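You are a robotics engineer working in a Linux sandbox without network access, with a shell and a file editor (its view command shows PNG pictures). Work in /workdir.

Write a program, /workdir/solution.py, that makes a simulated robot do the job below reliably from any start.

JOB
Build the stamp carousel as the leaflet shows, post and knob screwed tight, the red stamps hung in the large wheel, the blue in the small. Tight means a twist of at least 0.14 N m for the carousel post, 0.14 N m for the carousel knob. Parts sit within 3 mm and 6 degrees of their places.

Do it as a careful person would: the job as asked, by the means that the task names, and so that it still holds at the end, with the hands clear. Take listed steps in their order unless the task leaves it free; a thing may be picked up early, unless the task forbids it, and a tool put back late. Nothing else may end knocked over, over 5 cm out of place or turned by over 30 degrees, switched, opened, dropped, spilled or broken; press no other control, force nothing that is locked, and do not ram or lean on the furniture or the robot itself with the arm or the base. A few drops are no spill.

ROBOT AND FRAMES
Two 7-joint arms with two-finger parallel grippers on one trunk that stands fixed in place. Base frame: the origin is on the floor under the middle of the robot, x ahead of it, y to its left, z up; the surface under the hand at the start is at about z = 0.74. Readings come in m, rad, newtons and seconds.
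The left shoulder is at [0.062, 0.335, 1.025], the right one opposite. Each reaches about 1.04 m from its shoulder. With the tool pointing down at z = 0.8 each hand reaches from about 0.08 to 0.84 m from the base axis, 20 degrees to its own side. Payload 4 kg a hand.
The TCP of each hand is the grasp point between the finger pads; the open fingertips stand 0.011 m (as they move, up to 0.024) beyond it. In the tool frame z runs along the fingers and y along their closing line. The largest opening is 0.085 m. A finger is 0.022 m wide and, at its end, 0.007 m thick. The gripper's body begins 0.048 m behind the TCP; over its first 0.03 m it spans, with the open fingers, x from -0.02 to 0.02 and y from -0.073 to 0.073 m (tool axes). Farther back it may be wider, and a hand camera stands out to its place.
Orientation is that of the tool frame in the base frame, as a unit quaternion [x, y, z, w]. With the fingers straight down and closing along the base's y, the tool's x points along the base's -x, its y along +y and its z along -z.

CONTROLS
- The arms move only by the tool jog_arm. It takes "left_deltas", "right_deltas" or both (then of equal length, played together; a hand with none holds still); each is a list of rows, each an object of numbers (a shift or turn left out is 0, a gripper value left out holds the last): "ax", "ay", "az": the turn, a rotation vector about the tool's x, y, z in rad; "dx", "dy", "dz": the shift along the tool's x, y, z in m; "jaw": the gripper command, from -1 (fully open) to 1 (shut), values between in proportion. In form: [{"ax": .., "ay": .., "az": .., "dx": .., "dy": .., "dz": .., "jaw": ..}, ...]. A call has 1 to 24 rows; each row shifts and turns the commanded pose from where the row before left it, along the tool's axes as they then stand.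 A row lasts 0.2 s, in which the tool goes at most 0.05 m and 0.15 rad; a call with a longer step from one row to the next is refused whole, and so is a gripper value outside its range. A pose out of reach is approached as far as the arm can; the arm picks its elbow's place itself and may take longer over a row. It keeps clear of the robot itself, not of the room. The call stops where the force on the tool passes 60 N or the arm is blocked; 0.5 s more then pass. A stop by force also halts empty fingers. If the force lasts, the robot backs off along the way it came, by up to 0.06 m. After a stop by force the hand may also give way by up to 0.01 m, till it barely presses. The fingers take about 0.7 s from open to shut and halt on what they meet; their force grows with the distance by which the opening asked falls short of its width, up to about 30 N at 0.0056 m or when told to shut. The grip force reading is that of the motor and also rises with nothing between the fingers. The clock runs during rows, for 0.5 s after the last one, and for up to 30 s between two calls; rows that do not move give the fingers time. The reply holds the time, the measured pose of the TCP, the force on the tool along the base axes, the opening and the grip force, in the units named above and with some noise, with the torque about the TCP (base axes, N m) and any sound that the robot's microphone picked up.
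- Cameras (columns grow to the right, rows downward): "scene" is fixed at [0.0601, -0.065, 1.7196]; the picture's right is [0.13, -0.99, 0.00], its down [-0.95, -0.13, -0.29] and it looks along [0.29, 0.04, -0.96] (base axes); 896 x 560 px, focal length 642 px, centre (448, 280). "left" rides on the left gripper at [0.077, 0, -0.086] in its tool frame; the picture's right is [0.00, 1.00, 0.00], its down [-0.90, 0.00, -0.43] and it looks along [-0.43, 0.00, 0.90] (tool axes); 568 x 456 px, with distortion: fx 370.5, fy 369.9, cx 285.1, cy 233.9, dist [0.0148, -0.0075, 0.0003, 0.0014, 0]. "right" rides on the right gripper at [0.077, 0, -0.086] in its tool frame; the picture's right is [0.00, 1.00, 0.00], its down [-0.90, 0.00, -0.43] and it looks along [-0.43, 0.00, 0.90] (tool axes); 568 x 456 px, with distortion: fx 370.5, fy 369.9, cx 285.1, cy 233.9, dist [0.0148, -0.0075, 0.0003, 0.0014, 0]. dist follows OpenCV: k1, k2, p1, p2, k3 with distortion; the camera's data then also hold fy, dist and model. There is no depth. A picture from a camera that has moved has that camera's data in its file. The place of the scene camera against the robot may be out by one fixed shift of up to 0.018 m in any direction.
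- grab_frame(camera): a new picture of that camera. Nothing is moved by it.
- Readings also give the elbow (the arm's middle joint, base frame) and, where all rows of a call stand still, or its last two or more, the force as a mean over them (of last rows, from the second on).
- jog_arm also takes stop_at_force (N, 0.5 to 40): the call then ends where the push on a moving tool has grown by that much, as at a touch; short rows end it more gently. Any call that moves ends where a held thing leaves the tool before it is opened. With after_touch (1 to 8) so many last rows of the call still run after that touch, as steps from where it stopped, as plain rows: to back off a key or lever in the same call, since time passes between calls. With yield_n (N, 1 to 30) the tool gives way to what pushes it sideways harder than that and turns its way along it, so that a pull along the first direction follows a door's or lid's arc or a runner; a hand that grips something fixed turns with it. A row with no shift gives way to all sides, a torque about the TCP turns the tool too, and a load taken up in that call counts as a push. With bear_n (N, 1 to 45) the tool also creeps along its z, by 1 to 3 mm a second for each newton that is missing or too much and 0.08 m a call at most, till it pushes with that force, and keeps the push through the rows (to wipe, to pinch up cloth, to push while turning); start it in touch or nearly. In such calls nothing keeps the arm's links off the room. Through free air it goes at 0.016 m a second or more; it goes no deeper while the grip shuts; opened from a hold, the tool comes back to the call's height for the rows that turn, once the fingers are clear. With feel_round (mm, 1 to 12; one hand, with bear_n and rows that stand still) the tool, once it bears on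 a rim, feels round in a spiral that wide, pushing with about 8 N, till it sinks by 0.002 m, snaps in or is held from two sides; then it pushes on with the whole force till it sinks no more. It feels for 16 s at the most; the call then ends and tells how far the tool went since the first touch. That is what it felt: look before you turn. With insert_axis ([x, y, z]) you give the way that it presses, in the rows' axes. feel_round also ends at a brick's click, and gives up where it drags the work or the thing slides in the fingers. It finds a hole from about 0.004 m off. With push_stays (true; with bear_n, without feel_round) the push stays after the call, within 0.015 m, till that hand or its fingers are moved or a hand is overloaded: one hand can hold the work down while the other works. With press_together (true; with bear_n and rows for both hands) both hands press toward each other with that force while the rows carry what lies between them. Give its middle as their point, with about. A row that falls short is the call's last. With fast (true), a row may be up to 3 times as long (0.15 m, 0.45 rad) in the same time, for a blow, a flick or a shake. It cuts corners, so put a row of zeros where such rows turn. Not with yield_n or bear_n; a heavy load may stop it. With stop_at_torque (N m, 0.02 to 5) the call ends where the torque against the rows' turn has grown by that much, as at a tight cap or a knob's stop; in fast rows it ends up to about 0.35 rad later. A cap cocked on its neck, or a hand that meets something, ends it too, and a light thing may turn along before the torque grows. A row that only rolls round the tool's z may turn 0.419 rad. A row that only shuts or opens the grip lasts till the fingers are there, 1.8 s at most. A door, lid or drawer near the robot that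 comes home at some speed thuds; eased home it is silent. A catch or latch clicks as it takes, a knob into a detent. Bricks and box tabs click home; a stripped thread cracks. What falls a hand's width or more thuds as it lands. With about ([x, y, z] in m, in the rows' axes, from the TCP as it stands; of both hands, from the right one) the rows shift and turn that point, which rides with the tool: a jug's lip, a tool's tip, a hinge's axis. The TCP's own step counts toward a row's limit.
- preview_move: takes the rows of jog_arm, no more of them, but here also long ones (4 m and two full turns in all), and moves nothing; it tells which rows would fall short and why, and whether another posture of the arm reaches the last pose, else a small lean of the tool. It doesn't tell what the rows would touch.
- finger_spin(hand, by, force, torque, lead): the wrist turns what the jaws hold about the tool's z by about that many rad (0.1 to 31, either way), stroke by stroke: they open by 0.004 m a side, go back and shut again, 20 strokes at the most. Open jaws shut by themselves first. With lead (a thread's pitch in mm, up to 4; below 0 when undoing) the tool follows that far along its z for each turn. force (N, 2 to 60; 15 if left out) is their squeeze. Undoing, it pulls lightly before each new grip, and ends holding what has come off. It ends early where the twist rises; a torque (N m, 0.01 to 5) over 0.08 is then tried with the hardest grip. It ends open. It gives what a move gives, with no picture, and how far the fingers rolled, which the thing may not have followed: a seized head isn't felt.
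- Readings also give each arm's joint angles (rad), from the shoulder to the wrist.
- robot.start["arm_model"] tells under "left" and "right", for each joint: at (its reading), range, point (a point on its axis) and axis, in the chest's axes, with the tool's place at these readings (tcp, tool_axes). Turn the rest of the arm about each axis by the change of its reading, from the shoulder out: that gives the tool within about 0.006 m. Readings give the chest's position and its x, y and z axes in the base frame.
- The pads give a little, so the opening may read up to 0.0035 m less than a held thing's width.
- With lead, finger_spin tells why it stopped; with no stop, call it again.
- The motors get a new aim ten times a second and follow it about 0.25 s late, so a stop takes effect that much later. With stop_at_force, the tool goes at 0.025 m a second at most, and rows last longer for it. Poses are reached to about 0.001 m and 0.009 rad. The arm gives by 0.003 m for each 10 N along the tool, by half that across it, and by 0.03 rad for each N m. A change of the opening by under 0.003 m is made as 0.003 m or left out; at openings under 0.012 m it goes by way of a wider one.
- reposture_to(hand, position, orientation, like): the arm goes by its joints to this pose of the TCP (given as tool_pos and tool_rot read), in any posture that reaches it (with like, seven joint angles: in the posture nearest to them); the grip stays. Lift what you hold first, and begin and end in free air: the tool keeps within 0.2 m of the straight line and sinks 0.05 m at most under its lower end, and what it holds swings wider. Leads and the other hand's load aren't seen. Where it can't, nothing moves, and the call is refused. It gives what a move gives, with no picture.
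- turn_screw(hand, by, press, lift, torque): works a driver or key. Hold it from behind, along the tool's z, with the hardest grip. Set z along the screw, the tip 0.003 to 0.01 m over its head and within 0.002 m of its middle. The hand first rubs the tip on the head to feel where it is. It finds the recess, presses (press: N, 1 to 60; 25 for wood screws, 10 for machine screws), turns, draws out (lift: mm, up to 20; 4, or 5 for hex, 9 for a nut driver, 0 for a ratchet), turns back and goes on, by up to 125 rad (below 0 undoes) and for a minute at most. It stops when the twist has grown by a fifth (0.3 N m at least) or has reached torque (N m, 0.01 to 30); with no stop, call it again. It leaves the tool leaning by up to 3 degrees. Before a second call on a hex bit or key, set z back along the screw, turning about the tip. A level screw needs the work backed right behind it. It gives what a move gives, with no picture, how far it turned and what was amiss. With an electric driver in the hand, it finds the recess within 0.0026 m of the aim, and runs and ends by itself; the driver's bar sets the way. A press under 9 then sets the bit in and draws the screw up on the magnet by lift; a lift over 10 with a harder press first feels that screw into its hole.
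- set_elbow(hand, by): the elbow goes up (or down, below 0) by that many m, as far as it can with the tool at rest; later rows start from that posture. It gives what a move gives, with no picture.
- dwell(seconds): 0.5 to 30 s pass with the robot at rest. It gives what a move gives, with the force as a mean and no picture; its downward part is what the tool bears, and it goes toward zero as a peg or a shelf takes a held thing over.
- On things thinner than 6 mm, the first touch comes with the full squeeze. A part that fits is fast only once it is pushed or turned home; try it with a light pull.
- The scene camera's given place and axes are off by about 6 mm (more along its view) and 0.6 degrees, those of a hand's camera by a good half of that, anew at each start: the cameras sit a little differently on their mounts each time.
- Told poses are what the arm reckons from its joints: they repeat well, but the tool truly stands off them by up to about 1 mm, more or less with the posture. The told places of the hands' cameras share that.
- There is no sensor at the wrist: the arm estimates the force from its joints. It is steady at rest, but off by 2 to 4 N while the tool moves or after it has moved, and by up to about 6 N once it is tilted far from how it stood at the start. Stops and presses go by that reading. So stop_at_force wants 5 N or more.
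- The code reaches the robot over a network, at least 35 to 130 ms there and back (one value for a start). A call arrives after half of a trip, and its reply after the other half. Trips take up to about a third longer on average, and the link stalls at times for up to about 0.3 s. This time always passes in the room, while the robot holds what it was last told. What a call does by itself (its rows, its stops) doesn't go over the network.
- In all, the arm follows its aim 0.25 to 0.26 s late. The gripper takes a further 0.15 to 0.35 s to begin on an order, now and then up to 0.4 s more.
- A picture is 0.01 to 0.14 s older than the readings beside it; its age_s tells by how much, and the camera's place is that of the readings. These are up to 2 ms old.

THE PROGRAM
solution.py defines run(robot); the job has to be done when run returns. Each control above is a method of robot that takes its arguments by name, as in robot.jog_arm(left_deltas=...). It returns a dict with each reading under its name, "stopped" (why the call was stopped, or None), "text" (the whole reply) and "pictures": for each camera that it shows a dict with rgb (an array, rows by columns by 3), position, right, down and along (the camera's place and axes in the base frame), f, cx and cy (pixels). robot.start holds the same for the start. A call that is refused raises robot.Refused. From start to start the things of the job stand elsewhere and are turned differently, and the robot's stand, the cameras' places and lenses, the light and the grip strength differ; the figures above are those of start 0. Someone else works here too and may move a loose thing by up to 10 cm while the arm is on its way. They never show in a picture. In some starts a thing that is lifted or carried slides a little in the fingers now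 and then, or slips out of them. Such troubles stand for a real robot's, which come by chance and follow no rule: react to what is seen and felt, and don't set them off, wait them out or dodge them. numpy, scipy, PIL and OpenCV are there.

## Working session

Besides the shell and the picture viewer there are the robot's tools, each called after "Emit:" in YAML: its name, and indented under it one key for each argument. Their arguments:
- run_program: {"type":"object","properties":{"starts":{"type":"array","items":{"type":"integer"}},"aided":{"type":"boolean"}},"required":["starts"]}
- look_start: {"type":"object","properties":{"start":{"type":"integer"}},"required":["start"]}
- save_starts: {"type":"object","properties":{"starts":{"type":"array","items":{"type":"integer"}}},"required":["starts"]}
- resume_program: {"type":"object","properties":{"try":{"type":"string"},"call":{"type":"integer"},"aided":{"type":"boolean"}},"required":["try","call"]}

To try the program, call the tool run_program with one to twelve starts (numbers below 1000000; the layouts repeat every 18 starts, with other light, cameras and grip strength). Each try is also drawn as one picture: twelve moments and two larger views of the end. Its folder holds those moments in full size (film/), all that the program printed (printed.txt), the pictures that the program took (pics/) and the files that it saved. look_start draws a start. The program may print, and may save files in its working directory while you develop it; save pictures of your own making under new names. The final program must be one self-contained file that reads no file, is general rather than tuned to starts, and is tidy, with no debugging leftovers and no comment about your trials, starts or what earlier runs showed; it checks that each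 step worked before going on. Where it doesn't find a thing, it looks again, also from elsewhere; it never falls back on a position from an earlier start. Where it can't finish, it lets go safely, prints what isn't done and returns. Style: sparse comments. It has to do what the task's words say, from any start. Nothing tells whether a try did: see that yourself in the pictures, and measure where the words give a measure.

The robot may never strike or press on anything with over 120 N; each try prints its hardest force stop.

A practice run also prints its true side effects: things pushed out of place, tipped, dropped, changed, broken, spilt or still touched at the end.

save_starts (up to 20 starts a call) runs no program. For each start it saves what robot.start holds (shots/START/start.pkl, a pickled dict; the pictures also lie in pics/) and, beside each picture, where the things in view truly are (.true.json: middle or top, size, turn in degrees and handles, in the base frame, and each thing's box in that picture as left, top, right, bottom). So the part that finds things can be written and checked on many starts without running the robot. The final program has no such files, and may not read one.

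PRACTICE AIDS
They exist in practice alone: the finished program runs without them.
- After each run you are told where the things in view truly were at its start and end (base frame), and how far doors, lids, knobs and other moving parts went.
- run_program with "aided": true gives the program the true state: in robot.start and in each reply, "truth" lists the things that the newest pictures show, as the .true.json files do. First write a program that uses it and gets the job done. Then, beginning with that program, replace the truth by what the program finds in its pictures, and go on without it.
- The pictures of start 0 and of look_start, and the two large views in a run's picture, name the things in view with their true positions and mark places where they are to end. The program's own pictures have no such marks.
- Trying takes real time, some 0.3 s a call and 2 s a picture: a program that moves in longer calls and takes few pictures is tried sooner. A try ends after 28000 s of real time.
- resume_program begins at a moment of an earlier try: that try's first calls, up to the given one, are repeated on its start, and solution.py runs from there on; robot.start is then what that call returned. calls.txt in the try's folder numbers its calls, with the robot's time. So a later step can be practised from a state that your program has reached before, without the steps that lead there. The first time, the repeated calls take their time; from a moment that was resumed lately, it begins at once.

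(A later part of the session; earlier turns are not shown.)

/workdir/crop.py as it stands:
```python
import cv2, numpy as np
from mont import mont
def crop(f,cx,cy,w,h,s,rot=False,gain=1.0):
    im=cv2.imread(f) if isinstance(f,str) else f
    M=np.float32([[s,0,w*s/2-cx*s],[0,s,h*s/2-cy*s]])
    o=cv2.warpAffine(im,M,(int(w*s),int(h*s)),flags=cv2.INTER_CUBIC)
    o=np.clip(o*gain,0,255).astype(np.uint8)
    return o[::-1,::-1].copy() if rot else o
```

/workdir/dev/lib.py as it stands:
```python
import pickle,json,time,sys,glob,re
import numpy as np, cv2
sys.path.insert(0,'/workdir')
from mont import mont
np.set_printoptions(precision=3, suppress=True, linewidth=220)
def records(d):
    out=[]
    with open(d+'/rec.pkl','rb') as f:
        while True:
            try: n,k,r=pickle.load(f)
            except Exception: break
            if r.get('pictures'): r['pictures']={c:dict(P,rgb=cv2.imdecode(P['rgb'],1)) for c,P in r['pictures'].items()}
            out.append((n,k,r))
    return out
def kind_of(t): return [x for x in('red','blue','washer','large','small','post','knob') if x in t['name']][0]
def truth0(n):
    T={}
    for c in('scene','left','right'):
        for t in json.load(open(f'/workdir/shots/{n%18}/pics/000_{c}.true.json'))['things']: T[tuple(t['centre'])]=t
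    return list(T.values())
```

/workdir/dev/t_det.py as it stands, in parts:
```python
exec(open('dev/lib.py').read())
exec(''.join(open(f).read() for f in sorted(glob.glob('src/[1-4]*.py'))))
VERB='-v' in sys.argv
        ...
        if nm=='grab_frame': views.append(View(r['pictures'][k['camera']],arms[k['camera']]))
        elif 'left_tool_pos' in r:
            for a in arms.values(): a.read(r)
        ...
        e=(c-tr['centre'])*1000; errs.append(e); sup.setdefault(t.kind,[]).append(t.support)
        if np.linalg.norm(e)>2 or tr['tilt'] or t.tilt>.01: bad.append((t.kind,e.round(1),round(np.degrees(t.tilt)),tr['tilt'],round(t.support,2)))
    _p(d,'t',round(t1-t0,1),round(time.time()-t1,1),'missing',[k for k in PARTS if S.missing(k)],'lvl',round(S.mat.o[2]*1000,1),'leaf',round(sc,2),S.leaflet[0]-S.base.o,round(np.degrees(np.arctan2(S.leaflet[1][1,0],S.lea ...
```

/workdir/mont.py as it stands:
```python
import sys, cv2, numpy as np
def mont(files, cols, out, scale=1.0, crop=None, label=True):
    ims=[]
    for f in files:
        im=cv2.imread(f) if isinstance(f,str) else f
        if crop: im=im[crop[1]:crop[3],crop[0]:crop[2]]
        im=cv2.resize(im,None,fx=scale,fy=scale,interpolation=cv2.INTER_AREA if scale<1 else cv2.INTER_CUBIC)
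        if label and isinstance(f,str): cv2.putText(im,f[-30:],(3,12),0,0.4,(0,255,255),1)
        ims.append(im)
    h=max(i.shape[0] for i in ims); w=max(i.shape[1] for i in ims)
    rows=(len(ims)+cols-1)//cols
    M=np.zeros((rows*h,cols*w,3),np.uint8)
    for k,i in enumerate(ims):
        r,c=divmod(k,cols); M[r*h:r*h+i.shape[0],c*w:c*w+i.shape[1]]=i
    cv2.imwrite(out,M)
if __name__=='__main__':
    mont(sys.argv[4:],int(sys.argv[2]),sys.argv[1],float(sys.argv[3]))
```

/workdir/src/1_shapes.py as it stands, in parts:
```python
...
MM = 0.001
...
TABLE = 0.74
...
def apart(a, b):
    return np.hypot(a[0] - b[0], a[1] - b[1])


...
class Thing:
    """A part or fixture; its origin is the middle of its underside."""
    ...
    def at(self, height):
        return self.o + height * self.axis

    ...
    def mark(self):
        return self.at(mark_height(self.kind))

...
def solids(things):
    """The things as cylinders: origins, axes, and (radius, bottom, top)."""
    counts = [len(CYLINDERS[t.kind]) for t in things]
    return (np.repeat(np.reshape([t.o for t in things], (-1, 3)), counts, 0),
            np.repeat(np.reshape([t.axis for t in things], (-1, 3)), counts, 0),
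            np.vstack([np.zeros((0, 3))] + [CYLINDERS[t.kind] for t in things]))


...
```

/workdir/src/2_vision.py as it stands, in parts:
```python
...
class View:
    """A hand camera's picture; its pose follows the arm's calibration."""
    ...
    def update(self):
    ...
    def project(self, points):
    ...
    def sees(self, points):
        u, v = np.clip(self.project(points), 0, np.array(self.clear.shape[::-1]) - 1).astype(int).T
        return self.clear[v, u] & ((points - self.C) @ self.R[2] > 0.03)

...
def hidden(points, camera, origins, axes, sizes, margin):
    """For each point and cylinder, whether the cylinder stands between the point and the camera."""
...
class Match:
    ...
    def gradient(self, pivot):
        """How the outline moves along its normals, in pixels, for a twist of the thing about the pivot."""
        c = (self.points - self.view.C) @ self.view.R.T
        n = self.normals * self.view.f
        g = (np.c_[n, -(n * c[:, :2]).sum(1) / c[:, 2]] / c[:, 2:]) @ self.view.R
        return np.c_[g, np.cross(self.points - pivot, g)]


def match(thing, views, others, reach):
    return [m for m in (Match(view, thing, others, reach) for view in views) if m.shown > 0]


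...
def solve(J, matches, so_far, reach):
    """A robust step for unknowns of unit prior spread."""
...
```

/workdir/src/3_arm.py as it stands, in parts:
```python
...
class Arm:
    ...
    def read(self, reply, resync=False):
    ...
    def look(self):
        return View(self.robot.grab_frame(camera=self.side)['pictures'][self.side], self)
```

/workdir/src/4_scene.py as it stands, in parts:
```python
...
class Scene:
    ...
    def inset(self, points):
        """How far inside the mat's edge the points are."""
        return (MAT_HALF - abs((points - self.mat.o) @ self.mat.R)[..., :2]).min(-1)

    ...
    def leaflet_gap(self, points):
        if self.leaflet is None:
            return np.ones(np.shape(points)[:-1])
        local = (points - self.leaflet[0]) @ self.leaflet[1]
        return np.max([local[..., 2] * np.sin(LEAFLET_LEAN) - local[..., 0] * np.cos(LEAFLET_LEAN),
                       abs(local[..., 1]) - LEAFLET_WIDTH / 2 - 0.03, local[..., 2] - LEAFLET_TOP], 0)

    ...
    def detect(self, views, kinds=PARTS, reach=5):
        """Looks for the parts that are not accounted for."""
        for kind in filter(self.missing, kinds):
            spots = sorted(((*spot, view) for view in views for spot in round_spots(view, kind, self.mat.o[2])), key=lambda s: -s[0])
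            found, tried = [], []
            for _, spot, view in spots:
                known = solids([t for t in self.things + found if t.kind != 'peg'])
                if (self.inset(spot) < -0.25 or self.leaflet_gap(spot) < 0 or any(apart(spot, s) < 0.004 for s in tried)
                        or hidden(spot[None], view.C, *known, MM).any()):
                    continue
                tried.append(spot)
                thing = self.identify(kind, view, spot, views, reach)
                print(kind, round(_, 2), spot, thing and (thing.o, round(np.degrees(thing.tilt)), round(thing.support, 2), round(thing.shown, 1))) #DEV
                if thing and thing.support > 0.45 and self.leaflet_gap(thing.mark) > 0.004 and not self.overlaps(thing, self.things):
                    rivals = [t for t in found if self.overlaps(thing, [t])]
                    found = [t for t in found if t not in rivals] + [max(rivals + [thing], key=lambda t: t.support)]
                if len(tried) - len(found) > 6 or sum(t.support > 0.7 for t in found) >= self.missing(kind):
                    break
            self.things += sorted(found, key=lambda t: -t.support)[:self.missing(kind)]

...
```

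Emit:
run_program:
  starts: [0,1,4,6,9,12,13,15]
  aided: true

```text
start 0: the program ran to its end; ended at 49 s after 29 calls; force stops 0; side effects: none; picture: runs/009_start0/film.png
truly, at the start (base frame, m): brass washer middle [0.438, -0.185, 0.759], turned -90.0 degrees; large wheel middle [0.471, 0.17, 0.76], turned -90.0 degrees; red knob stamp middle [0.322, 0.313, 0.752], turned 22.0 degrees; red knob stamp middle [0.314, 0.008, 0.78], turned -167.0 degrees; red knob stamp middle [0.261, 0.113, 0.78], turned 114.0 degrees; red knob stamp middle [0.394, 0.294, 0.771], turned -115.0 degrees; red knob stamp middle [0.264, 0.197, 0.78], turned -103.0 degrees; red knob stamp middle [0.276, -0.061, 0.78], turned -23.0 degrees; brass washer middle [0.378, -0.185, 0.759], turned -90.0 degrees; small wheel middle [0.453, -0.285, 0.76], turned 1.0 degrees; blue knob stamp middle [0.602, -0.143, 0.751], turned 88.0 degrees; blue knob stamp middle [0.309, -0.218, 0.78], turned 13.0 degrees; blue knob stamp middle [0.287, -0.15, 0.78], turned -147.0 degrees; blue knob stamp middle [0.535, -0.056, 0.78], turned -12.0 degrees; carousel post middle [0.513, -0.18, 0.806], turned 90.0 degrees; carousel knob middle [0.521, 0.06, 0.765], turned 170.0 degrees
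truly, at the end (base frame, m): brass washer middle [0.438, -0.185, 0.759], turned -90.0 degrees; large wheel middle [0.471, 0.17, 0.76], turned -90.0 degrees; red knob stamp middle [0.322, 0.313, 0.752], turned 22.0 degrees; red knob stamp middle [0.314, 0.008, 0.78], turned -167.0 degrees; red knob stamp middle [0.261, 0.113, 0.78], turned 114.0 degrees; red knob stamp middle [0.394, 0.294, 0.771], turned -115.0 degrees; red knob stamp middle [0.264, 0.197, 0.78], turned -103.0 degrees; red knob stamp middle [0.276, -0.061, 0.78], turned -23.0 degrees; brass washer middle [0.378, -0.185, 0.759], turned -90.0 degrees; small wheel middle [0.453, -0.285, 0.76], turned 1.0 degrees; blue knob stamp middle [0.602, -0.143, 0.751], turned 88.0 degrees; blue knob stamp middle [0.309, -0.218, 0.78], turned 13.0 degrees; blue knob stamp middle [0.287, -0.15, 0.78], turned -147.0 degrees; blue knob stamp middle [0.535, -0.056, 0.78], turned -12.0 degrees; carousel post middle [0.513, -0.18, 0.806], turned 90.0 degrees; carousel knob middle [0.521, 0.06, 0.765], turned 170.0 degrees
home [-0.504  0.126 -0.01   1.606 -0.002  1.41   1.735]
home [-0.71   0.134 -0.246  1.602  0.028  1.408  1.698]
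calls 29 real 104 cpu 1

start 1: the program ran to its end; ended at 46 s after 29 calls; force stops 0; side effects: none; picture: runs/009_start1/film.png
truly, at the start (base frame, m): brass washer middle [0.538, -0.185, 0.759], turned -90.0 degrees; large wheel middle [0.563, 0.197, 0.76], turned -2.0 degrees; red knob stamp middle [0.384, 0.289, 0.771], turned -95.0 degrees; red knob stamp middle [0.357, 0.024, 0.78], turned -161.0 degrees; red knob stamp middle [0.65, 0.04, 0.78], turned -165.0 degrees; red knob stamp middle [0.383, 0.213, 0.78], turned 80.0 degrees; red knob stamp middle [0.448, 0.165, 0.78], turned -90.0 degrees; red knob stamp middle [0.432, 0.082, 0.78], turned 120.0 degrees; brass washer middle [0.478, -0.185, 0.759], turned -90.0 degrees; small wheel middle [0.583, -0.275, 0.76], turned -90.0 degrees; blue knob stamp middle [0.62, -0.112, 0.78], turned -125.0 degrees; blue knob stamp middle [0.39, -0.104, 0.78], turned 63.0 degrees; blue knob stamp middle [0.503, -0.253, 0.78], turned -3.0 degrees; blue knob stamp middle [0.318, -0.175, 0.751], turned 91.0 degrees; carousel post middle [0.613, -0.18, 0.806], turned 90.0 degrees; carousel knob middle [0.458, -0.274, 0.765], turned 20.0 degrees
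truly, at the end (base frame, m): brass washer middle [0.538, -0.185, 0.759], turned -90.0 degrees; red knob stamp middle [0.357, 0.024, 0.78], turned -161.0 degrees; red knob stamp middle [0.65, 0.04, 0.78], turned -165.0 degrees; red knob stamp middle [0.432, 0.082, 0.78], turned 120.0 degrees; brass washer middle [0.478, -0.185, 0.759], turned -90.0 degrees; small wheel middle [0.583, -0.275, 0.76], turned -90.0 degrees; blue knob stamp middle [0.62, -0.112, 0.78], turned -125.0 degrees; blue knob stamp middle [0.39, -0.104, 0.78], turned 63.0 degrees; blue knob stamp middle [0.503, -0.253, 0.78], turned -3.0 degrees; blue knob stamp middle [0.318, -0.175, 0.751], turned 91.0 degrees; carousel post middle [0.613, -0.18, 0.806], turned 90.0 degrees; carousel knob middle [0.458, -0.274, 0.765], turned 20.0 degrees; folded yellow t-shirt middle [0.513, -0.484, 0.771], turned -89.0 degrees; folded yellow t-shirt middle [0.523, -0.48, 0.75], turned -91.0 degrees
home [-0.504  0.126 -0.012  1.607 -0.002  1.408  1.733]
home [-0.853  0.145 -0.422  1.597  0.061  1.412  1.667]
calls 29 real 102 cpu 1

start 4: the program ran to its end; ended at 48 s after 29 calls; force stops 0; side effects: none; picture: runs/009_start4/film.png
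truly, at the start (base frame, m): brass washer middle [0.438, -0.085, 0.759], turned -90.0 degrees; large wheel middle [0.471, 0.27, 0.76], turned -90.0 degrees; red knob stamp middle [0.339, 0.4, 0.771], turned 138.0 degrees; red knob stamp middle [0.54, 0.077, 0.78], turned 55.0 degrees; red knob stamp middle [0.286, 0.046, 0.78], turned 48.0 degrees; red knob stamp middle [0.284, 0.4, 0.771], turned -12.0 degrees; red knob stamp middle [0.514, 0.154, 0.78], turned -160.0 degrees; red knob stamp middle [0.287, 0.149, 0.78], turned -47.0 degrees; brass washer middle [0.378, -0.085, 0.759], turned -90.0 degrees; small wheel middle [0.442, -0.191, 0.76], turned 5.0 degrees; blue knob stamp middle [0.299, -0.229, 0.78], turned -149.0 degrees; blue knob stamp middle [0.239, -0.135, 0.771], turned -88.0 degrees; blue knob stamp middle [0.312, -0.09, 0.78], turned 101.0 degrees; blue knob stamp middle [0.32, -0.028, 0.78], turned -91.0 degrees; carousel post middle [0.513, -0.08, 0.806], turned 90.0 degrees; carousel knob middle [0.428, -0.038, 0.765], turned -117.0 degrees
truly, at the end (base frame, m): brass washer middle [0.438, -0.085, 0.759], turned -90.0 degrees; large wheel middle [0.471, 0.27, 0.76], turned -90.0 degrees; red knob stamp middle [0.339, 0.4, 0.771], turned 138.0 degrees; red knob stamp middle [0.54, 0.077, 0.78], turned 55.0 degrees; red knob stamp middle [0.286, 0.046, 0.78], turned 48.0 degrees; red knob stamp middle [0.284, 0.4, 0.771], turned -12.0 degrees; red knob stamp middle [0.514, 0.154, 0.78], turned -160.0 degrees; red knob stamp middle [0.287, 0.149, 0.78], turned -47.0 degrees; brass washer middle [0.378, -0.085, 0.759], turned -90.0 degrees; small wheel middle [0.442, -0.191, 0.76], turned 5.0 degrees; blue knob stamp middle [0.299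, -0.229, 0.78], turned -149.0 degrees; blue knob stamp middle [0.239, -0.135, 0.771], turned -88.0 degrees; blue knob stamp middle [0.312, -0.09, 0.78], turned 101.0 degrees; blue knob stamp middle [0.32, -0.028, 0.78], turned -91.0 degrees; carousel post middle [0.513, -0.08, 0.806], turned 90.0 degrees; carousel knob middle [0.428, -0.038, 0.765], turned -117.0 degrees
home [-0.463  0.127  0.031  1.607 -0.003  1.41   1.738]
home [-1.012  0.168 -0.62   1.592  0.101  1.415  1.621]
calls 29 real 92 cpu 1

start 6: the program ran to its end; ended at 57 s after 30 calls; force stops 0; side effects: none; picture: runs/009_start6/film.png
truly, at the start (base frame, m): brass washer middle [0.488, -0.035, 0.759], turned -90.0 degrees; large wheel middle [0.542, 0.27, 0.76], turned -92.0 degrees; red knob stamp middle [0.315, 0.438, 0.771], turned -26.0 degrees; red knob stamp middle [0.344, 0.251, 0.78], turned -150.0 degrees; red knob stamp middle [0.558, 0.138, 0.78], turned -170.0 degrees; red knob stamp middle [0.503, 0.451, 0.771], turned 155.0 degrees; red knob stamp middle [0.398, 0.315, 0.78], turned -90.0 degrees; red knob stamp middle [0.41, 0.016, 0.78], turned -134.0 degrees; brass washer middle [0.428, -0.035, 0.759], turned -90.0 degrees; small wheel middle [0.533, -0.125, 0.76], turned -90.0 degrees; blue knob stamp middle [0.32, 0.151, 0.78], turned 32.0 degrees; blue knob stamp middle [0.381, -0.161, 0.78], turned 3.0 degrees; blue knob stamp middle [0.446, -0.127, 0.78], turned 117.0 degrees; blue knob stamp middle [0.338, -0.102, 0.78], turned -136.0 degrees; carousel post middle [0.563, -0.03, 0.806], turned 90.0 degrees; carousel knob middle [0.288, 0.095, 0.756], turned -46.0 degrees
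truly, at the end (base frame, m): brass washer middle [0.488, -0.035, 0.759], turned -90.0 degrees; large wheel middle [0.542, 0.27, 0.76], turned -92.0 degrees; red knob stamp middle [0.344, 0.251, 0.78], turned -150.0 degrees; red knob stamp middle [0.558, 0.138, 0.78], turned -170.0 degrees; red knob stamp middle [0.41, 0.016, 0.78], turned -134.0 degrees; brass washer middle [0.428, -0.035, 0.759], turned -90.0 degrees; small wheel middle [0.533, -0.125, 0.76], turned -90.0 degrees; blue knob stamp middle [0.32, 0.151, 0.78], turned 32.0 degrees; blue knob stamp middle [0.381, -0.161, 0.78], turned 3.0 degrees; blue knob stamp middle [0.446, -0.127, 0.78], turned 117.0 degrees; blue knob stamp middle [0.338, -0.102, 0.78], turned -136.0 degrees; carousel post middle [0.563, -0.03, 0.806], turned 90.0 degrees; carousel knob middle [0.288, 0.095, 0.756], turned -46.0 degrees; folded yellow t-shirt middle [0.463, -0.335, 0.771], turned -89.0 degrees; folded yellow t-shirt middle [0.473, -0.33, 0.75], turned -91.0 degrees
home [ 0.248  0.148  0.873  1.627 -0.115  1.422  1.883]
home [-1.103  0.176 -0.723  1.597  0.113  1.408  1.613]
calls 30 real 114 cpu 1

start 9: the program ran to its end; ended at 49 s after 29 calls; force stops 0; side effects: none; picture: runs/009_start9/film.png
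truly, at the start (base frame, m): brass washer middle [0.488, -0.135, 0.759], turned -90.0 degrees; large wheel middle [0.521, 0.22, 0.76], turned -90.0 degrees; red knob stamp middle [0.404, 0.366, 0.752], turned -158.0 degrees; red knob stamp middle [0.338, 0.215, 0.78], turned -90.0 degrees; red knob stamp middle [0.578, 0.107, 0.78], turned 145.0 degrees; red knob stamp middle [0.315, 0.351, 0.771], turned 153.0 degrees; red knob stamp middle [0.313, 0.074, 0.78], turned 151.0 degrees; red knob stamp middle [0.642, -0.026, 0.766], turned 21.0 degrees; brass washer middle [0.428, -0.135, 0.759], turned -90.0 degrees; small wheel middle [0.544, -0.215, 0.76], turned 178.0 degrees; blue knob stamp middle [0.442, -0.176, 0.78], turned -171.0 degrees; blue knob stamp middle [0.46, -0.089, 0.78], turned 112.0 degrees; blue knob stamp middle [0.351, -0.032, 0.78], turned -79.0 degrees; blue knob stamp middle [0.311, -0.073, 0.78], turned 93.0 degrees; carousel post middle [0.563, -0.13, 0.806], turned 90.0 degrees; carousel knob middle [0.355, 0.127, 0.765], turned 122.0 degrees
truly, at the end (base frame, m): brass washer middle [0.488, -0.135, 0.759], turned -90.0 degrees; large wheel middle [0.521, 0.22, 0.76], turned -90.0 degrees; red knob stamp middle [0.404, 0.366, 0.752], turned -158.0 degrees; red knob stamp middle [0.338, 0.215, 0.78], turned -90.0 degrees; red knob stamp middle [0.578, 0.107, 0.78], turned 145.0 degrees; red knob stamp middle [0.315, 0.351, 0.771], turned 153.0 degrees; red knob stamp middle [0.313, 0.074, 0.78], turned 151.0 degrees; red knob stamp middle [0.642, -0.026, 0.766], turned 21.0 degrees; brass washer middle [0.428, -0.135, 0.759], turned -90.0 degrees; small wheel middle [0.544, -0.215, 0.76], turned 178.0 degrees; blue knob stamp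 middle [0.442, -0.176, 0.78], turned -171.0 degrees; blue knob stamp middle [0.46, -0.089, 0.78], turned 112.0 degrees; blue knob stamp middle [0.351, -0.032, 0.78], turned -79.0 degrees; blue knob stamp middle [0.311, -0.073, 0.78], turned 93.0 degrees; carousel post middle [0.563, -0.13, 0.806], turned 90.0 degrees; carousel knob middle [0.355, 0.127, 0.765], turned 122.0 degrees
home [-0.618  0.136 -0.147  1.595  0.019  1.419  1.714]
home [-1.051  0.178 -0.667  1.592  0.108  1.412  1.618]
calls 29 real 95 cpu 1

start 12: the program ran to its end; ended at 49 s after 29 calls; force stops 0; side effects: none; picture: runs/009_start12/film.png
truly, at the start (base frame, m): brass washer middle [0.488, -0.185, 0.759], turned -90.0 degrees; large wheel middle [0.494, 0.154, 0.76], turned 170.0 degrees; red knob stamp middle [0.331, 0.307, 0.752], turned 176.0 degrees; red knob stamp middle [0.328, 0.179, 0.78], turned -6.0 degrees; red knob stamp middle [0.308, -0.034, 0.78], turned 106.0 degrees; red knob stamp middle [0.421, 0.295, 0.771], turned -30.0 degrees; red knob stamp middle [0.311, 0.085, 0.78], turned 63.0 degrees; red knob stamp middle [0.572, -0.024, 0.78], turned -127.0 degrees; brass washer middle [0.428, -0.185, 0.759], turned -90.0 degrees; small wheel middle [0.533, -0.275, 0.76], turned -90.0 degrees; blue knob stamp middle [0.58, -0.088, 0.78], turned 171.0 degrees; blue knob stamp middle [0.29, -0.253, 0.771], turned -129.0 degrees; blue knob stamp middle [0.317, 0.019, 0.78], turned 165.0 degrees; blue knob stamp middle [0.363, -0.204, 0.78], turned -54.0 degrees; carousel post middle [0.563, -0.18, 0.806], turned 90.0 degrees; carousel knob middle [0.311, -0.129, 0.765], turned 123.0 degrees
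truly, at the end (base frame, m): brass washer middle [0.488, -0.185, 0.759], turned -90.0 degrees; large wheel middle [0.494, 0.154, 0.76], turned 170.0 degrees; red knob stamp middle [0.331, 0.307, 0.752], turned 176.0 degrees; red knob stamp middle [0.328, 0.179, 0.78], turned -6.0 degrees; red knob stamp middle [0.308, -0.034, 0.78], turned 106.0 degrees; red knob stamp middle [0.421, 0.295, 0.771], turned -30.0 degrees; red knob stamp middle [0.311, 0.085, 0.78], turned 63.0 degrees; red knob stamp middle [0.572, -0.024, 0.78], turned -127.0 degrees; brass washer middle [0.428, -0.185, 0.759], turned -90.0 degrees; small wheel middle [0.533, -0.275, 0.76], turned -90.0 degrees; blue knob stamp middle [0.58, -0.088, 0.78], turned 171.0 degrees; blue knob stamp middle [0.29, -0.253, 0.771], turned -129.0 degrees; blue knob stamp middle [0.317, 0.019, 0.78], turned 165.0 degrees; blue knob stamp middle [0.363, -0.204, 0.78], turned -54.0 degrees; carousel post middle [0.563, -0.18, 0.806], turned 90.0 degrees; carousel knob middle [0.311, -0.129, 0.765], turned 123.0 degrees
home [-0.695  0.134 -0.236  1.6    0.03   1.41   1.698]
home [-0.953  0.155 -0.541  1.597  0.08   1.408  1.642]
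calls 29 real 95 cpu 1

start 13: the program ran to its end; ended at 48 s after 29 calls; force stops 0; side effects: none; picture: runs/009_start13/film.png
truly, at the start (base frame, m): brass washer middle [0.538, -0.085, 0.759], turned -90.0 degrees; large wheel middle [0.571, 0.27, 0.76], turned -90.0 degrees; red knob stamp middle [0.463, 0.475, 0.771], turned 74.0 degrees; red knob stamp middle [0.375, 0.142, 0.78], turned -20.0 degrees; red knob stamp middle [0.404, 0.264, 0.78], turned -49.0 degrees; red knob stamp middle [0.415, 0.375, 0.771], turned -26.0 degrees; red knob stamp middle [0.41, -0.061, 0.78], turned 70.0 degrees; red knob stamp middle [0.423, -0.108, 0.78], turned 166.0 degrees; brass washer middle [0.478, -0.085, 0.759], turned -90.0 degrees; small wheel middle [0.583, -0.175, 0.76], turned -90.0 degrees; blue knob stamp middle [0.371, -0.224, 0.78], turned -27.0 degrees; blue knob stamp middle [0.362, -0.069, 0.78], turned 67.0 degrees; blue knob stamp middle [0.629, -0.024, 0.78], turned 99.0 degrees; blue knob stamp middle [0.501, -0.232, 0.78], turned -99.0 degrees; carousel post middle [0.613, -0.08, 0.806], turned 90.0 degrees; carousel knob middle [0.723, 0.022, 0.758], turned 84.0 degrees
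truly, at the end (base frame, m): brass washer middle [0.538, -0.085, 0.759], turned -90.0 degrees; large wheel middle [0.571, 0.27, 0.76], turned -90.0 degrees; red knob stamp middle [0.463, 0.475, 0.771], turned 74.0 degrees; red knob stamp middle [0.375, 0.142, 0.78], turned -20.0 degrees; red knob stamp middle [0.404, 0.264, 0.78], turned -49.0 degrees; red knob stamp middle [0.415, 0.375, 0.771], turned -26.0 degrees; red knob stamp middle [0.41, -0.061, 0.78], turned 70.0 degrees; red knob stamp middle [0.423, -0.108, 0.78], turned 166.0 degrees; brass washer middle [0.478, -0.085, 0.759], turned -90.0 degrees; small wheel middle [0.583, -0.175, 0.76], turned -90.0 degrees; blue knob stamp middle [0.371, -0.224, 0.78], turned -27.0 degrees; blue knob stamp middle [0.362, -0.069, 0.78], turned 67.0 degrees; blue knob stamp middle [0.629, -0.024, 0.78], turned 99.0 degrees; blue knob stamp middle [0.501, -0.232, 0.78], turned -99.0 degrees; carousel post middle [0.613, -0.08, 0.806], turned 90.0 degrees; carousel knob middle [0.723, 0.022, 0.758], turned 84.0 degrees
home [-0.593  0.126 -0.12   1.607  0.017  1.405  1.717]
home [-1.307  0.251 -1.035  1.585  0.216  1.435  1.496]
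calls 29 real 102 cpu 1

start 15: the program ran to its end; ended at 54 s after 30 calls; force stops 0; side effects: none; picture: runs/009_start15/film.png
truly, at the start (base frame, m): brass washer middle [0.438, -0.185, 0.759], turned -90.0 degrees; large wheel middle [0.471, 0.17, 0.76], turned -90.0 degrees; red knob stamp middle [0.324, 0.208, 0.78], turned 141.0 degrees; red knob stamp middle [0.297, -0.077, 0.78], turned 140.0 degrees; red knob stamp middle [0.351, 0.153, 0.78], turned 157.0 degrees; red knob stamp middle [0.547, 0.285, 0.771], turned 132.0 degrees; red knob stamp middle [0.294, 0.15, 0.78], turned -13.0 degrees; red knob stamp middle [0.295, -0.005, 0.78], turned 42.0 degrees; brass washer middle [0.378, -0.185, 0.759], turned -90.0 degrees; small wheel middle [0.524, -0.289, 0.76], turned 89.0 degrees; blue knob stamp middle [0.453, -0.143, 0.78], turned 162.0 degrees; blue knob stamp middle [0.404, -0.234, 0.78], turned -116.0 degrees; blue knob stamp middle [0.311, -0.155, 0.78], turned -105.0 degrees; blue knob stamp middle [0.35, -0.33, 0.78], turned -134.0 degrees; carousel post middle [0.513, -0.18, 0.806], turned 90.0 degrees; carousel knob middle [0.426, -0.325, 0.765], turned 78.0 degrees
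truly, at the end (base frame, m): brass washer middle [0.438, -0.185, 0.759], turned -90.0 degrees; large wheel middle [0.471, 0.17, 0.76], turned -90.0 degrees; red knob stamp middle [0.324, 0.208, 0.78], turned 141.0 degrees; red knob stamp middle [0.297, -0.077, 0.78], turned 140.0 degrees; red knob stamp middle [0.351, 0.153, 0.78], turned 157.0 degrees; red knob stamp middle [0.547, 0.285, 0.771], turned 132.0 degrees; red knob stamp middle [0.294, 0.15, 0.78], turned -13.0 degrees; red knob stamp middle [0.295, -0.005, 0.78], turned 42.0 degrees; brass washer middle [0.378, -0.185, 0.759], turned -90.0 degrees; small wheel middle [0.524, -0.289, 0.76], turned 89.0 degrees; blue knob stamp middle [0.453, -0.143, 0.78], turned 162.0 degrees; blue knob stamp middle [0.404, -0.234, 0.78], turned -116.0 degrees; blue knob stamp middle [0.311, -0.155, 0.78], turned -105.0 degrees; blue knob stamp middle [0.35, -0.33, 0.78], turned -134.0 degrees; carousel post middle [0.513, -0.18, 0.806], turned 90.0 degrees; carousel knob middle [0.426, -0.325, 0.765], turned 78.0 degrees
home [-0.435  0.126  0.066  1.607 -0.009  1.41   1.744]
home [-0.246  0.122  0.283  1.618 -0.033  1.408  1.775]
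calls 30 real 103 cpu 1
```

```bash
cd /workdir; python - <<'E'
s=open('src/4_scene.py').read()
s=s.replace("""                if (self.inset(spot) < -0.25 or self.leaflet_gap(spot) < 0 or any(apart(spot, s) < 0.004 for s in tried)
                        or hidden(spot[None], view.C, *known, MM).any()):""","""                behind = spot + (spot - view.C) * (spot[2] - TABLE) / (view.C[2] - spot[2])
                if (self.inset(spot) < -0.25 or self.leaflet_gap(spot) < 0 or any(apart(spot, s) < 0.004 for s in tried)
                        or hidden(behind[None], view.C, *known, MM).any()):""")
open('src/4_scene.py','w').write(s)
s=open('dev/t_det.py').read()
s=s.replace("np.linalg.norm(e)>2 ","np.linalg.norm(e)>3 ").replace("round(t.support,2)))","round(float(t.support),2)))").replace("e.round(1),","str(e.round(1)),")
s+="""    pickle.dump(([(v.rgb,v.C,v.R) for v in views],[(t.kind,t.o,t.R) for t in S.things],{a.side:a.eye for a in own}),open(d+'/det.pkl','wb'))
"""
open('dev/t_det.py','w').write(s)
E
(python dev/t_det.py runs/009_start{0,1,4,6} runs/008_start5 runs/008_start8 > /tmp/a.txt &  python dev/t_det.py runs/009_start{9,12,13,15} runs/008_start17 > /tmp/b.txt; wait); cat /tmp/a.txt /tmp/b.txt
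```

```text
runs/009_start0 t 7.4 1.4 missing [] lvl 749.0 leaf 0.75 [ 0.202 -0.02  -0.009] 9 rms [0.8 1.4 0.3] large0.90 small0.91 red0.75 blue0.73 washer0.78 post0.72 knob0.77 ('red', '[-1.4  2.5 -1. ]', 94, 94, 0.75) ('blue', '[ 0.8 -2.  -0.4]', 91, 91, 0.76)
runs/009_start1 t 21.4 1.6 missing [] lvl 749.0 leaf 0.78 [ 0.216  0.048 -0.009] -10 rms [0.7 0.9 0.2] large0.88 small0.89 red0.67 blue0.67 washer0.68 post0.61 knob0.78 ('large', '[ 1.9  3.9 -0. ]', 0, 0, 0.88) ('red', '[1.1 3.6 0. ]', 0, 0, 0.8) ('red', '[1. 3. 0.]', 0, 0, 0.71) ('red', '[2.6 2.8 0. ]', 0, 0, 0.71) ('blue', '[ 0.1  1.3 -0.5]', 91, 91, 0.78)
runs/009_start4 t 10.9 1.9 missing [] lvl 749.0 leaf 0.84 [ 0.192 -0.012 -0.009] 10 rms [0.6 1.3 0.2] large0.94 small0.89 red0.73 blue0.76 washer0.81 post0.63 knob0.75
runs/009_start6 t 7.4 1.9 missing [] lvl 749.0 leaf 0.81 [ 0.191 -0.09  -0.009] -1 rms [0.7 0.7 0.2] large0.86 small0.92 red0.74 blue0.83 washer0.78 post0.75 knob0.75 ('post', '[ 2.2 -2.1  0. ]', 0, 0, 0.75)
runs/008_start5 t 15.2 2.5 missing [] lvl 749.0 leaf 0.82 [ 0.2    0.048 -0.009] -3 rms [0.6 0.6 0.4] large0.84 small0.89 red0.76 blue0.67 washer0.80 post0.68 knob0.77 ('red', '[ 1.2 -1.6  1.7]', 95, 94, 0.77)
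runs/008_start8 t 24.3 1.9 missing [] lvl 749.0 leaf 0.81 [ 0.218 -0.066 -0.009] 10 rms [0.5 0.9 0.2] large0.81 small0.94 red0.67 blue0.70 washer0.73 post0.65 knob0.68 ('red', '[0.7 3.2 0. ]', 0, 0, 0.86)
runs/009_start9 t 11.2 1.6 missing [] lvl 749.0 leaf 0.87 [ 0.189 -0.061 -0.009] 4 rms [0.5 1.  0.2] large0.85 small0.90 red0.72 blue0.72 washer0.76 post0.64 knob0.78 ('large', '[1.5 4.1 0. ]', 0, 0, 0.85) ('red', '[0.4 4.  0. ]', 0, 0, 0.81) ('red', '[1.5 2.5 0.4]', 62, 62, 0.78) ('red', '[0.6 5.4 0.7]', 94, 94, 0.75) ('red', '[1.9 3.1 0. ]', 0, 0, 0.74) ('red', '[1.3 2.8 0. ]', 0, 0, 0.72) ('red', '[0.2 3.  0. ]', 0, 0, 0.72) ('knob', '[0.8 2.9 0.5]', 0, 0, 0.78)
runs/009_start12 t 19.9 1.9 missing [] lvl 749.0 leaf 0.85 [ 0.207  0.052 -0.009] -3 rms [0.7 1.2 0.2] large0.88 small0.93 red0.65 blue0.69 washer0.72 post0.57 knob0.75 ('red', '[-0.1  2.5 -0.4]', 94, 94, 0.78)
runs/009_start13 t 20.2 1.7 missing [] lvl 749.0 leaf 0.71 [ 0.217 -0.018 -0.009] -5 rms [1.  0.8 0.9] large0.89 small0.88 red0.66 blue0.72 washer0.75 post0.66 knob0.55 ('knob', '[ 1.1 -1.8 -3.4]', 98, 117, 0.55)
runs/009_start15 t 9.4 1.7 missing [] lvl 749.0 leaf 0.86 [ 0.185 -0.036 -0.009] 2 rms [0.7 0.8 0.2] large0.89 small0.92 red0.73 blue0.77 washer0.72 post0.64 knob0.77
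runs/008_start17 t 27.3 2.2 missing [] lvl 749.0 leaf 0.76 [ 0.186  0.088 -0.009] 5 rms [0.8 1.2 0.2] large0.71 small0.88 red0.59 blue0.61 washer0.68 post0.58 knob0.56 ('small', '[-2.8 -2.   0. ]', 0, 0, 0.88) ('red', '[-3.  -1.1  0. ]', 0, 0, 0.69) ('blue', '[-2.8 -2.   0. ]', 0, 0, 0.81) ('blue', '[-2.9 -1.6  0. ]', 0, 0, 0.8) ('blue', '[-3.1 -1.3  0. ]', 0, 0, 0.73) ('blue', '[-2.8 -1.3  0. ]', 0, 0, 0.61) ('washer', '[-3.  -1.7  0.5]', 0, 0, 0.68) ('washer', '[-2.7 -1.8  0.5]', 0, 0, 0.68)
```

```bash
cd /workdir; cat > dev/t_cal.py <<'E'
exec(open('dev/lib.py').read())
exec(''.join(open(f).read() for f in sorted(glob.glob('src/[1-4]*.py'))))
def load(d):
    R=records(d)
    class rb: start=R[0][2]
    arms={s:Arm(rb,s) for s in('left','right')}; views=[]
    for nm,k,r in R[1:]:
        if nm=='grab_frame': views.append(View(r['pictures'][k['camera']],arms[k['camera']])); views[-1].age=r['pictures'][k['camera']]['age_s']; views[-1].pose=arms[k['camera']].pose
        elif 'left_tool_pos' in r:
            for a in arms.values(): a.read(r,True)
    _,th,eyes=pickle.load(open(d+'/det.pkl','rb'))
    for a in arms.values(): a.eye=eyes[a.side]
    for v in views: v.update()
    return arms,views,[Thing(*t) for t in th]
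if __name__=='__main__':
  for d in sys.argv[1:]:
    arms,views,things=load(d); T=truth0(int(d.split('start')[1]))
    W=[t['centre'] for t in T if 'washer' in t['name']]; B=np.array(max(W)[:2])-[.015,-.145]
    things=[t for t in things if t.tilt<.01]
    for t in things:
        t.o[:2]=B if t.kind=='base' else min([x for x in T if kind_of(x)==t.kind],key=lambda x:apart(t.o,x['centre']))['centre'][:2]
    print(d,{a.side:a.eye*1000 for a in arms.values()})
    for v in views:
        so=np.zeros(6); sp=np.repeat([.005,.01],3)
        for reach in(6,3,2,2):
            ms=[m for t in things for m in match(t,[v],solids([x for x in things if x is not t]),reach)]
            J=np.vstack([-(m.gradient(v.C).reshape(-1,3)@v.R.T).reshape(-1,6) for m in ms])*sp
            st=solve(J,ms,so,reach); so+=st; v.nudge+=st*sp; v.update()
        # true tool pose error implied
        dC=v.nudge[:3]@v.R; dw=v.nudge[3:]@v.R; g=np.r_[v.tool[0][:2],.749]
        print(v.arm.side[0],v.pose,'age',v.age,'dC',(dC*1000).round(1),'dw',(dw*1000).round(1),'at table',((dC+np.cross(dw,g-v.C))*1000).round(1),len(J))
E
python dev/t_cal.py runs/009_start9 runs/008_start17
```

```text
runs/009_start9 {'left': array([-3.94 , -0.568, -2.344,  5.478, -2.484,  3.365]), 'right': array([ 0.264, -2.846,  1.637, -4.367,  0.793, -4.347])}
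l [0.379 0.05  1.1   0.198 0.   ] age 0.017 dC [-1.  -0.1 -0.8] dw [-2.9  2.6  1. ] at table [-2.2 -1.3 -1. ] 820
l [0.428 0.268 1.061 1.394 0.002] age 0.036 dC [-1.  -0.5 -1.8] dw [-2.3  0.4  1.9] at table [-1.3 -1.4 -2. ] 271
l [ 0.308  0.158  1.061  0.599 -0.001] age 0.033 dC [-1.5  1.2 -0.7] dw [-7.   0.9  0.1] at table [-1.9 -1.6 -1.1] 546
l [0.499 0.097 1.06  0.401 0.002] age 0.039 dC [-0.7  0.4 -0.8] dw [-4.4  2.1  1.3] at table [-1.6 -1.3 -1.1] 581
l [0.478 0.018 0.95  0.399 0.002] age 0.02 dC [ 0.6  0.5 -0.3] dw [-3.9  7.2  2. ] at table [-1.5 -0.5 -1. ] 664
l [0.478 0.018 0.991 2.399 0.001] age 0.035 dC [-0.8  0.8 -1.4] dw [-4.4  3.6  0.9] at table [-2.1 -0.7 -1.4] 813
l [ 0.478  0.017  0.971  4.399 -0.004] age 0.019 dC [-0.9 -0.5 -0.5] dw [-2.8  1.7 -0.5] at table [-1.4 -1.4 -0.3] 599
r [ 0.429 -0.232  1.06  -1.397  0.002] age 0.03 dC [-0.3 -2.  -0.3] dw [-1.1  1.6  0.8] at table [-0.9 -2.4 -0.2] 309
r [ 0.308 -0.122  1.059 -0.601 -0.001] age 0.05 dC [-0.1 -2.1 -0.3] dw [-1.2  1.5  1.3] at table [-0.7 -2.5 -0.4] 613
r [ 0.499 -0.063  1.06  -0.399  0.003] age 0.045 dC [ 0.6 -1.  -0.7] dw [-3.7  4.  -0.2] at table [-1.  -2.4 -0.9] 550
r [ 0.478  0.018  0.949 -0.399  0.002] age 0.02 dC [ 0.3 -1.5 -1.1] dw [-3.8  3.8 -0.2] at table [-0.7 -2.6 -1.3] 640
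r [ 0.478  0.018  0.991 -2.401  0.004] age 0.024 dC [-0.6 -2.3 -1.1] dw [-2.1  1.4 -0.1] at table [-1.1 -2.9 -0.9] 751
r [ 0.478  0.018  0.971 -4.399 -0.004] age 0.019 dC [-1.4 -1.  -1.3] dw [-4.3 -1.4  1.2] at table [-1.1 -2.3 -1.6] 704
runs/008_start17 {'left': array([-1.026,  1.243, -2.858,  4.234,  2.891, -1.344]), 'right': array([ -0.002,   0.699,  -3.673, -11.055,  -5.518,  -0.264])}
l [ 0.38   0.05   1.1    0.004 -0.   ] age 0.018 dC [ 1.3 -0.2 -0.3] dw [-0.6  1.4 -0.4] at table [ 0.7 -0.5 -0.4] 677
l [0.4   0.115 1.08  0.198 0.002] age 0.036 dC [ 0.7  0.6 -0.6] dw [-3.7  0.4 -1.2] at table [ 0.5 -1.  -0.6] 768
l [ 0.4    0.315  1.08   0.501 -0.   ] age 0.023 dC [ 1.  -3.2 -0.9] dw [ 4.2 -0.  -0.2] at table [ 1.  -1.4 -0.7] 347
l [0.57  0.295 1.079 0.501 0.006] age 0.02 dC [ 0.3 -2.2 -1.5] dw [ 3.5 -0.9 -1. ] at table [ 0.7 -0.9 -1.3] 338
l [ 0.571  0.115  1.07   0.201 -0.301] age 0.02 dC [ 1.9 -0.2 -0.5] dw [-1.2  3.2  0.4] at table [ 0.6 -0.6 -0.9] 454
l [0.57  0.015 0.95  0.002 0.006] age 0.041 dC [ 1.3 -0.7 -0.2] dw [-0.6  2.7 -0.4] at table [ 0.5 -0.9 -0.4] 661
l [0.571 0.015 0.98  1.499 0.297] age 0.045 dC [ 1.2 -0.3 -1.3] dw [-1.1  3.3  1. ] at table [ 0.1 -0.6 -1.4] 725
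l [0.57  0.015 0.98  3.    0.002] age 0.03 dC [-1.5 -0.6 -0.9] dw [-0.7 -4.3 -0.4] at table [-0.1 -0.7 -1.2] 696
l [ 0.571  0.015  0.98   4.399 -0.003] age 0.038 dC [-0.2 -1.8 -0.6] dw [ 3.5 -0.4  0.7] at table [-0.1 -0.7 -0.8] 675
r [ 0.4   -0.085  1.08  -0.2   -0.002] age 0.045 dC [ 2.1  1.3 -1. ] dw [-0.5 -1.4  2.1] at table [ 2.7  1.2 -0.8] 655
r [ 0.4   -0.286  1.08  -0.503  0.006] age 0.036 dC [3.8 2.5 0. ] dw [-4.7  0.9  3.2] at table [3.5 0.8 0.1] 474
r [ 0.57  -0.266  1.08  -0.503  0.006] age 0.03 dC [ 1.1  3.7 -1.5] dw [-6.6 -5.   0.6] at table [ 3.2  1.  -0.9] 323
r [ 0.57  -0.085  1.07  -0.209 -0.297] age 0.03 dC [ 2.6  0.8 -0.5] dw [-0.  -2.7  1.7] at table [ 3.6  0.9 -0.3] 504
r [ 0.571  0.015  0.95  -0.002 -0.004] age 0.031 dC [ 2.6  1.8 -0.2] dw [0.3 0.7 1.8] at table [ 2.4  2.  -0.2] 637
r [ 0.57   0.015  0.98  -1.501  0.3  ] age 0.019 dC [ 2.1  1.6 -0.9] dw [ 0.6 -1.6  2.3] at table [ 2.8  1.8 -0.9] 629
r [ 0.57   0.015  0.98  -3.     0.002] age 0.027 dC [ 1.   2.  -0.7] dw [-1.4 -3.3  2.7] at table [ 2.   1.4 -1. ] 764
r [ 0.57   0.015  0.98  -4.399  0.003] age 0.025 dC [ 0.9  2.2 -0.6] dw [-3.4 -5.1  2.7] at table [ 2.3  1.1 -1. ] 705
```

```bash
cd /workdir; python - <<'E'
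import sys; sys.argv=['x']
exec(open('dev/t_cal.py').read().replace("__name__=='__main__'","0"))
from crop import crop
ims=[]
for d,k in(('runs/009_start13','knob'),('runs/009_start9','red')):
    arms,views,things=load(d)
    t=[t for t in things if t.kind==k and .1<t.tilt and t.o[0]>.55][0]
    vs=sorted([v for v in views if v.sees(t.mark[None])[0]],key=lambda v:np.linalg.norm(v.C-t.o))[:5]
    for v in vs:
        u=v.project(t.at(.02)[None])[0]; ims.append(crop(v.rgb[...,::-1].copy(),u[0],u[1],100,100,3,gain=1.5))
mont(ims,5,'view/a.png')
E
```

```text
(no output)
```

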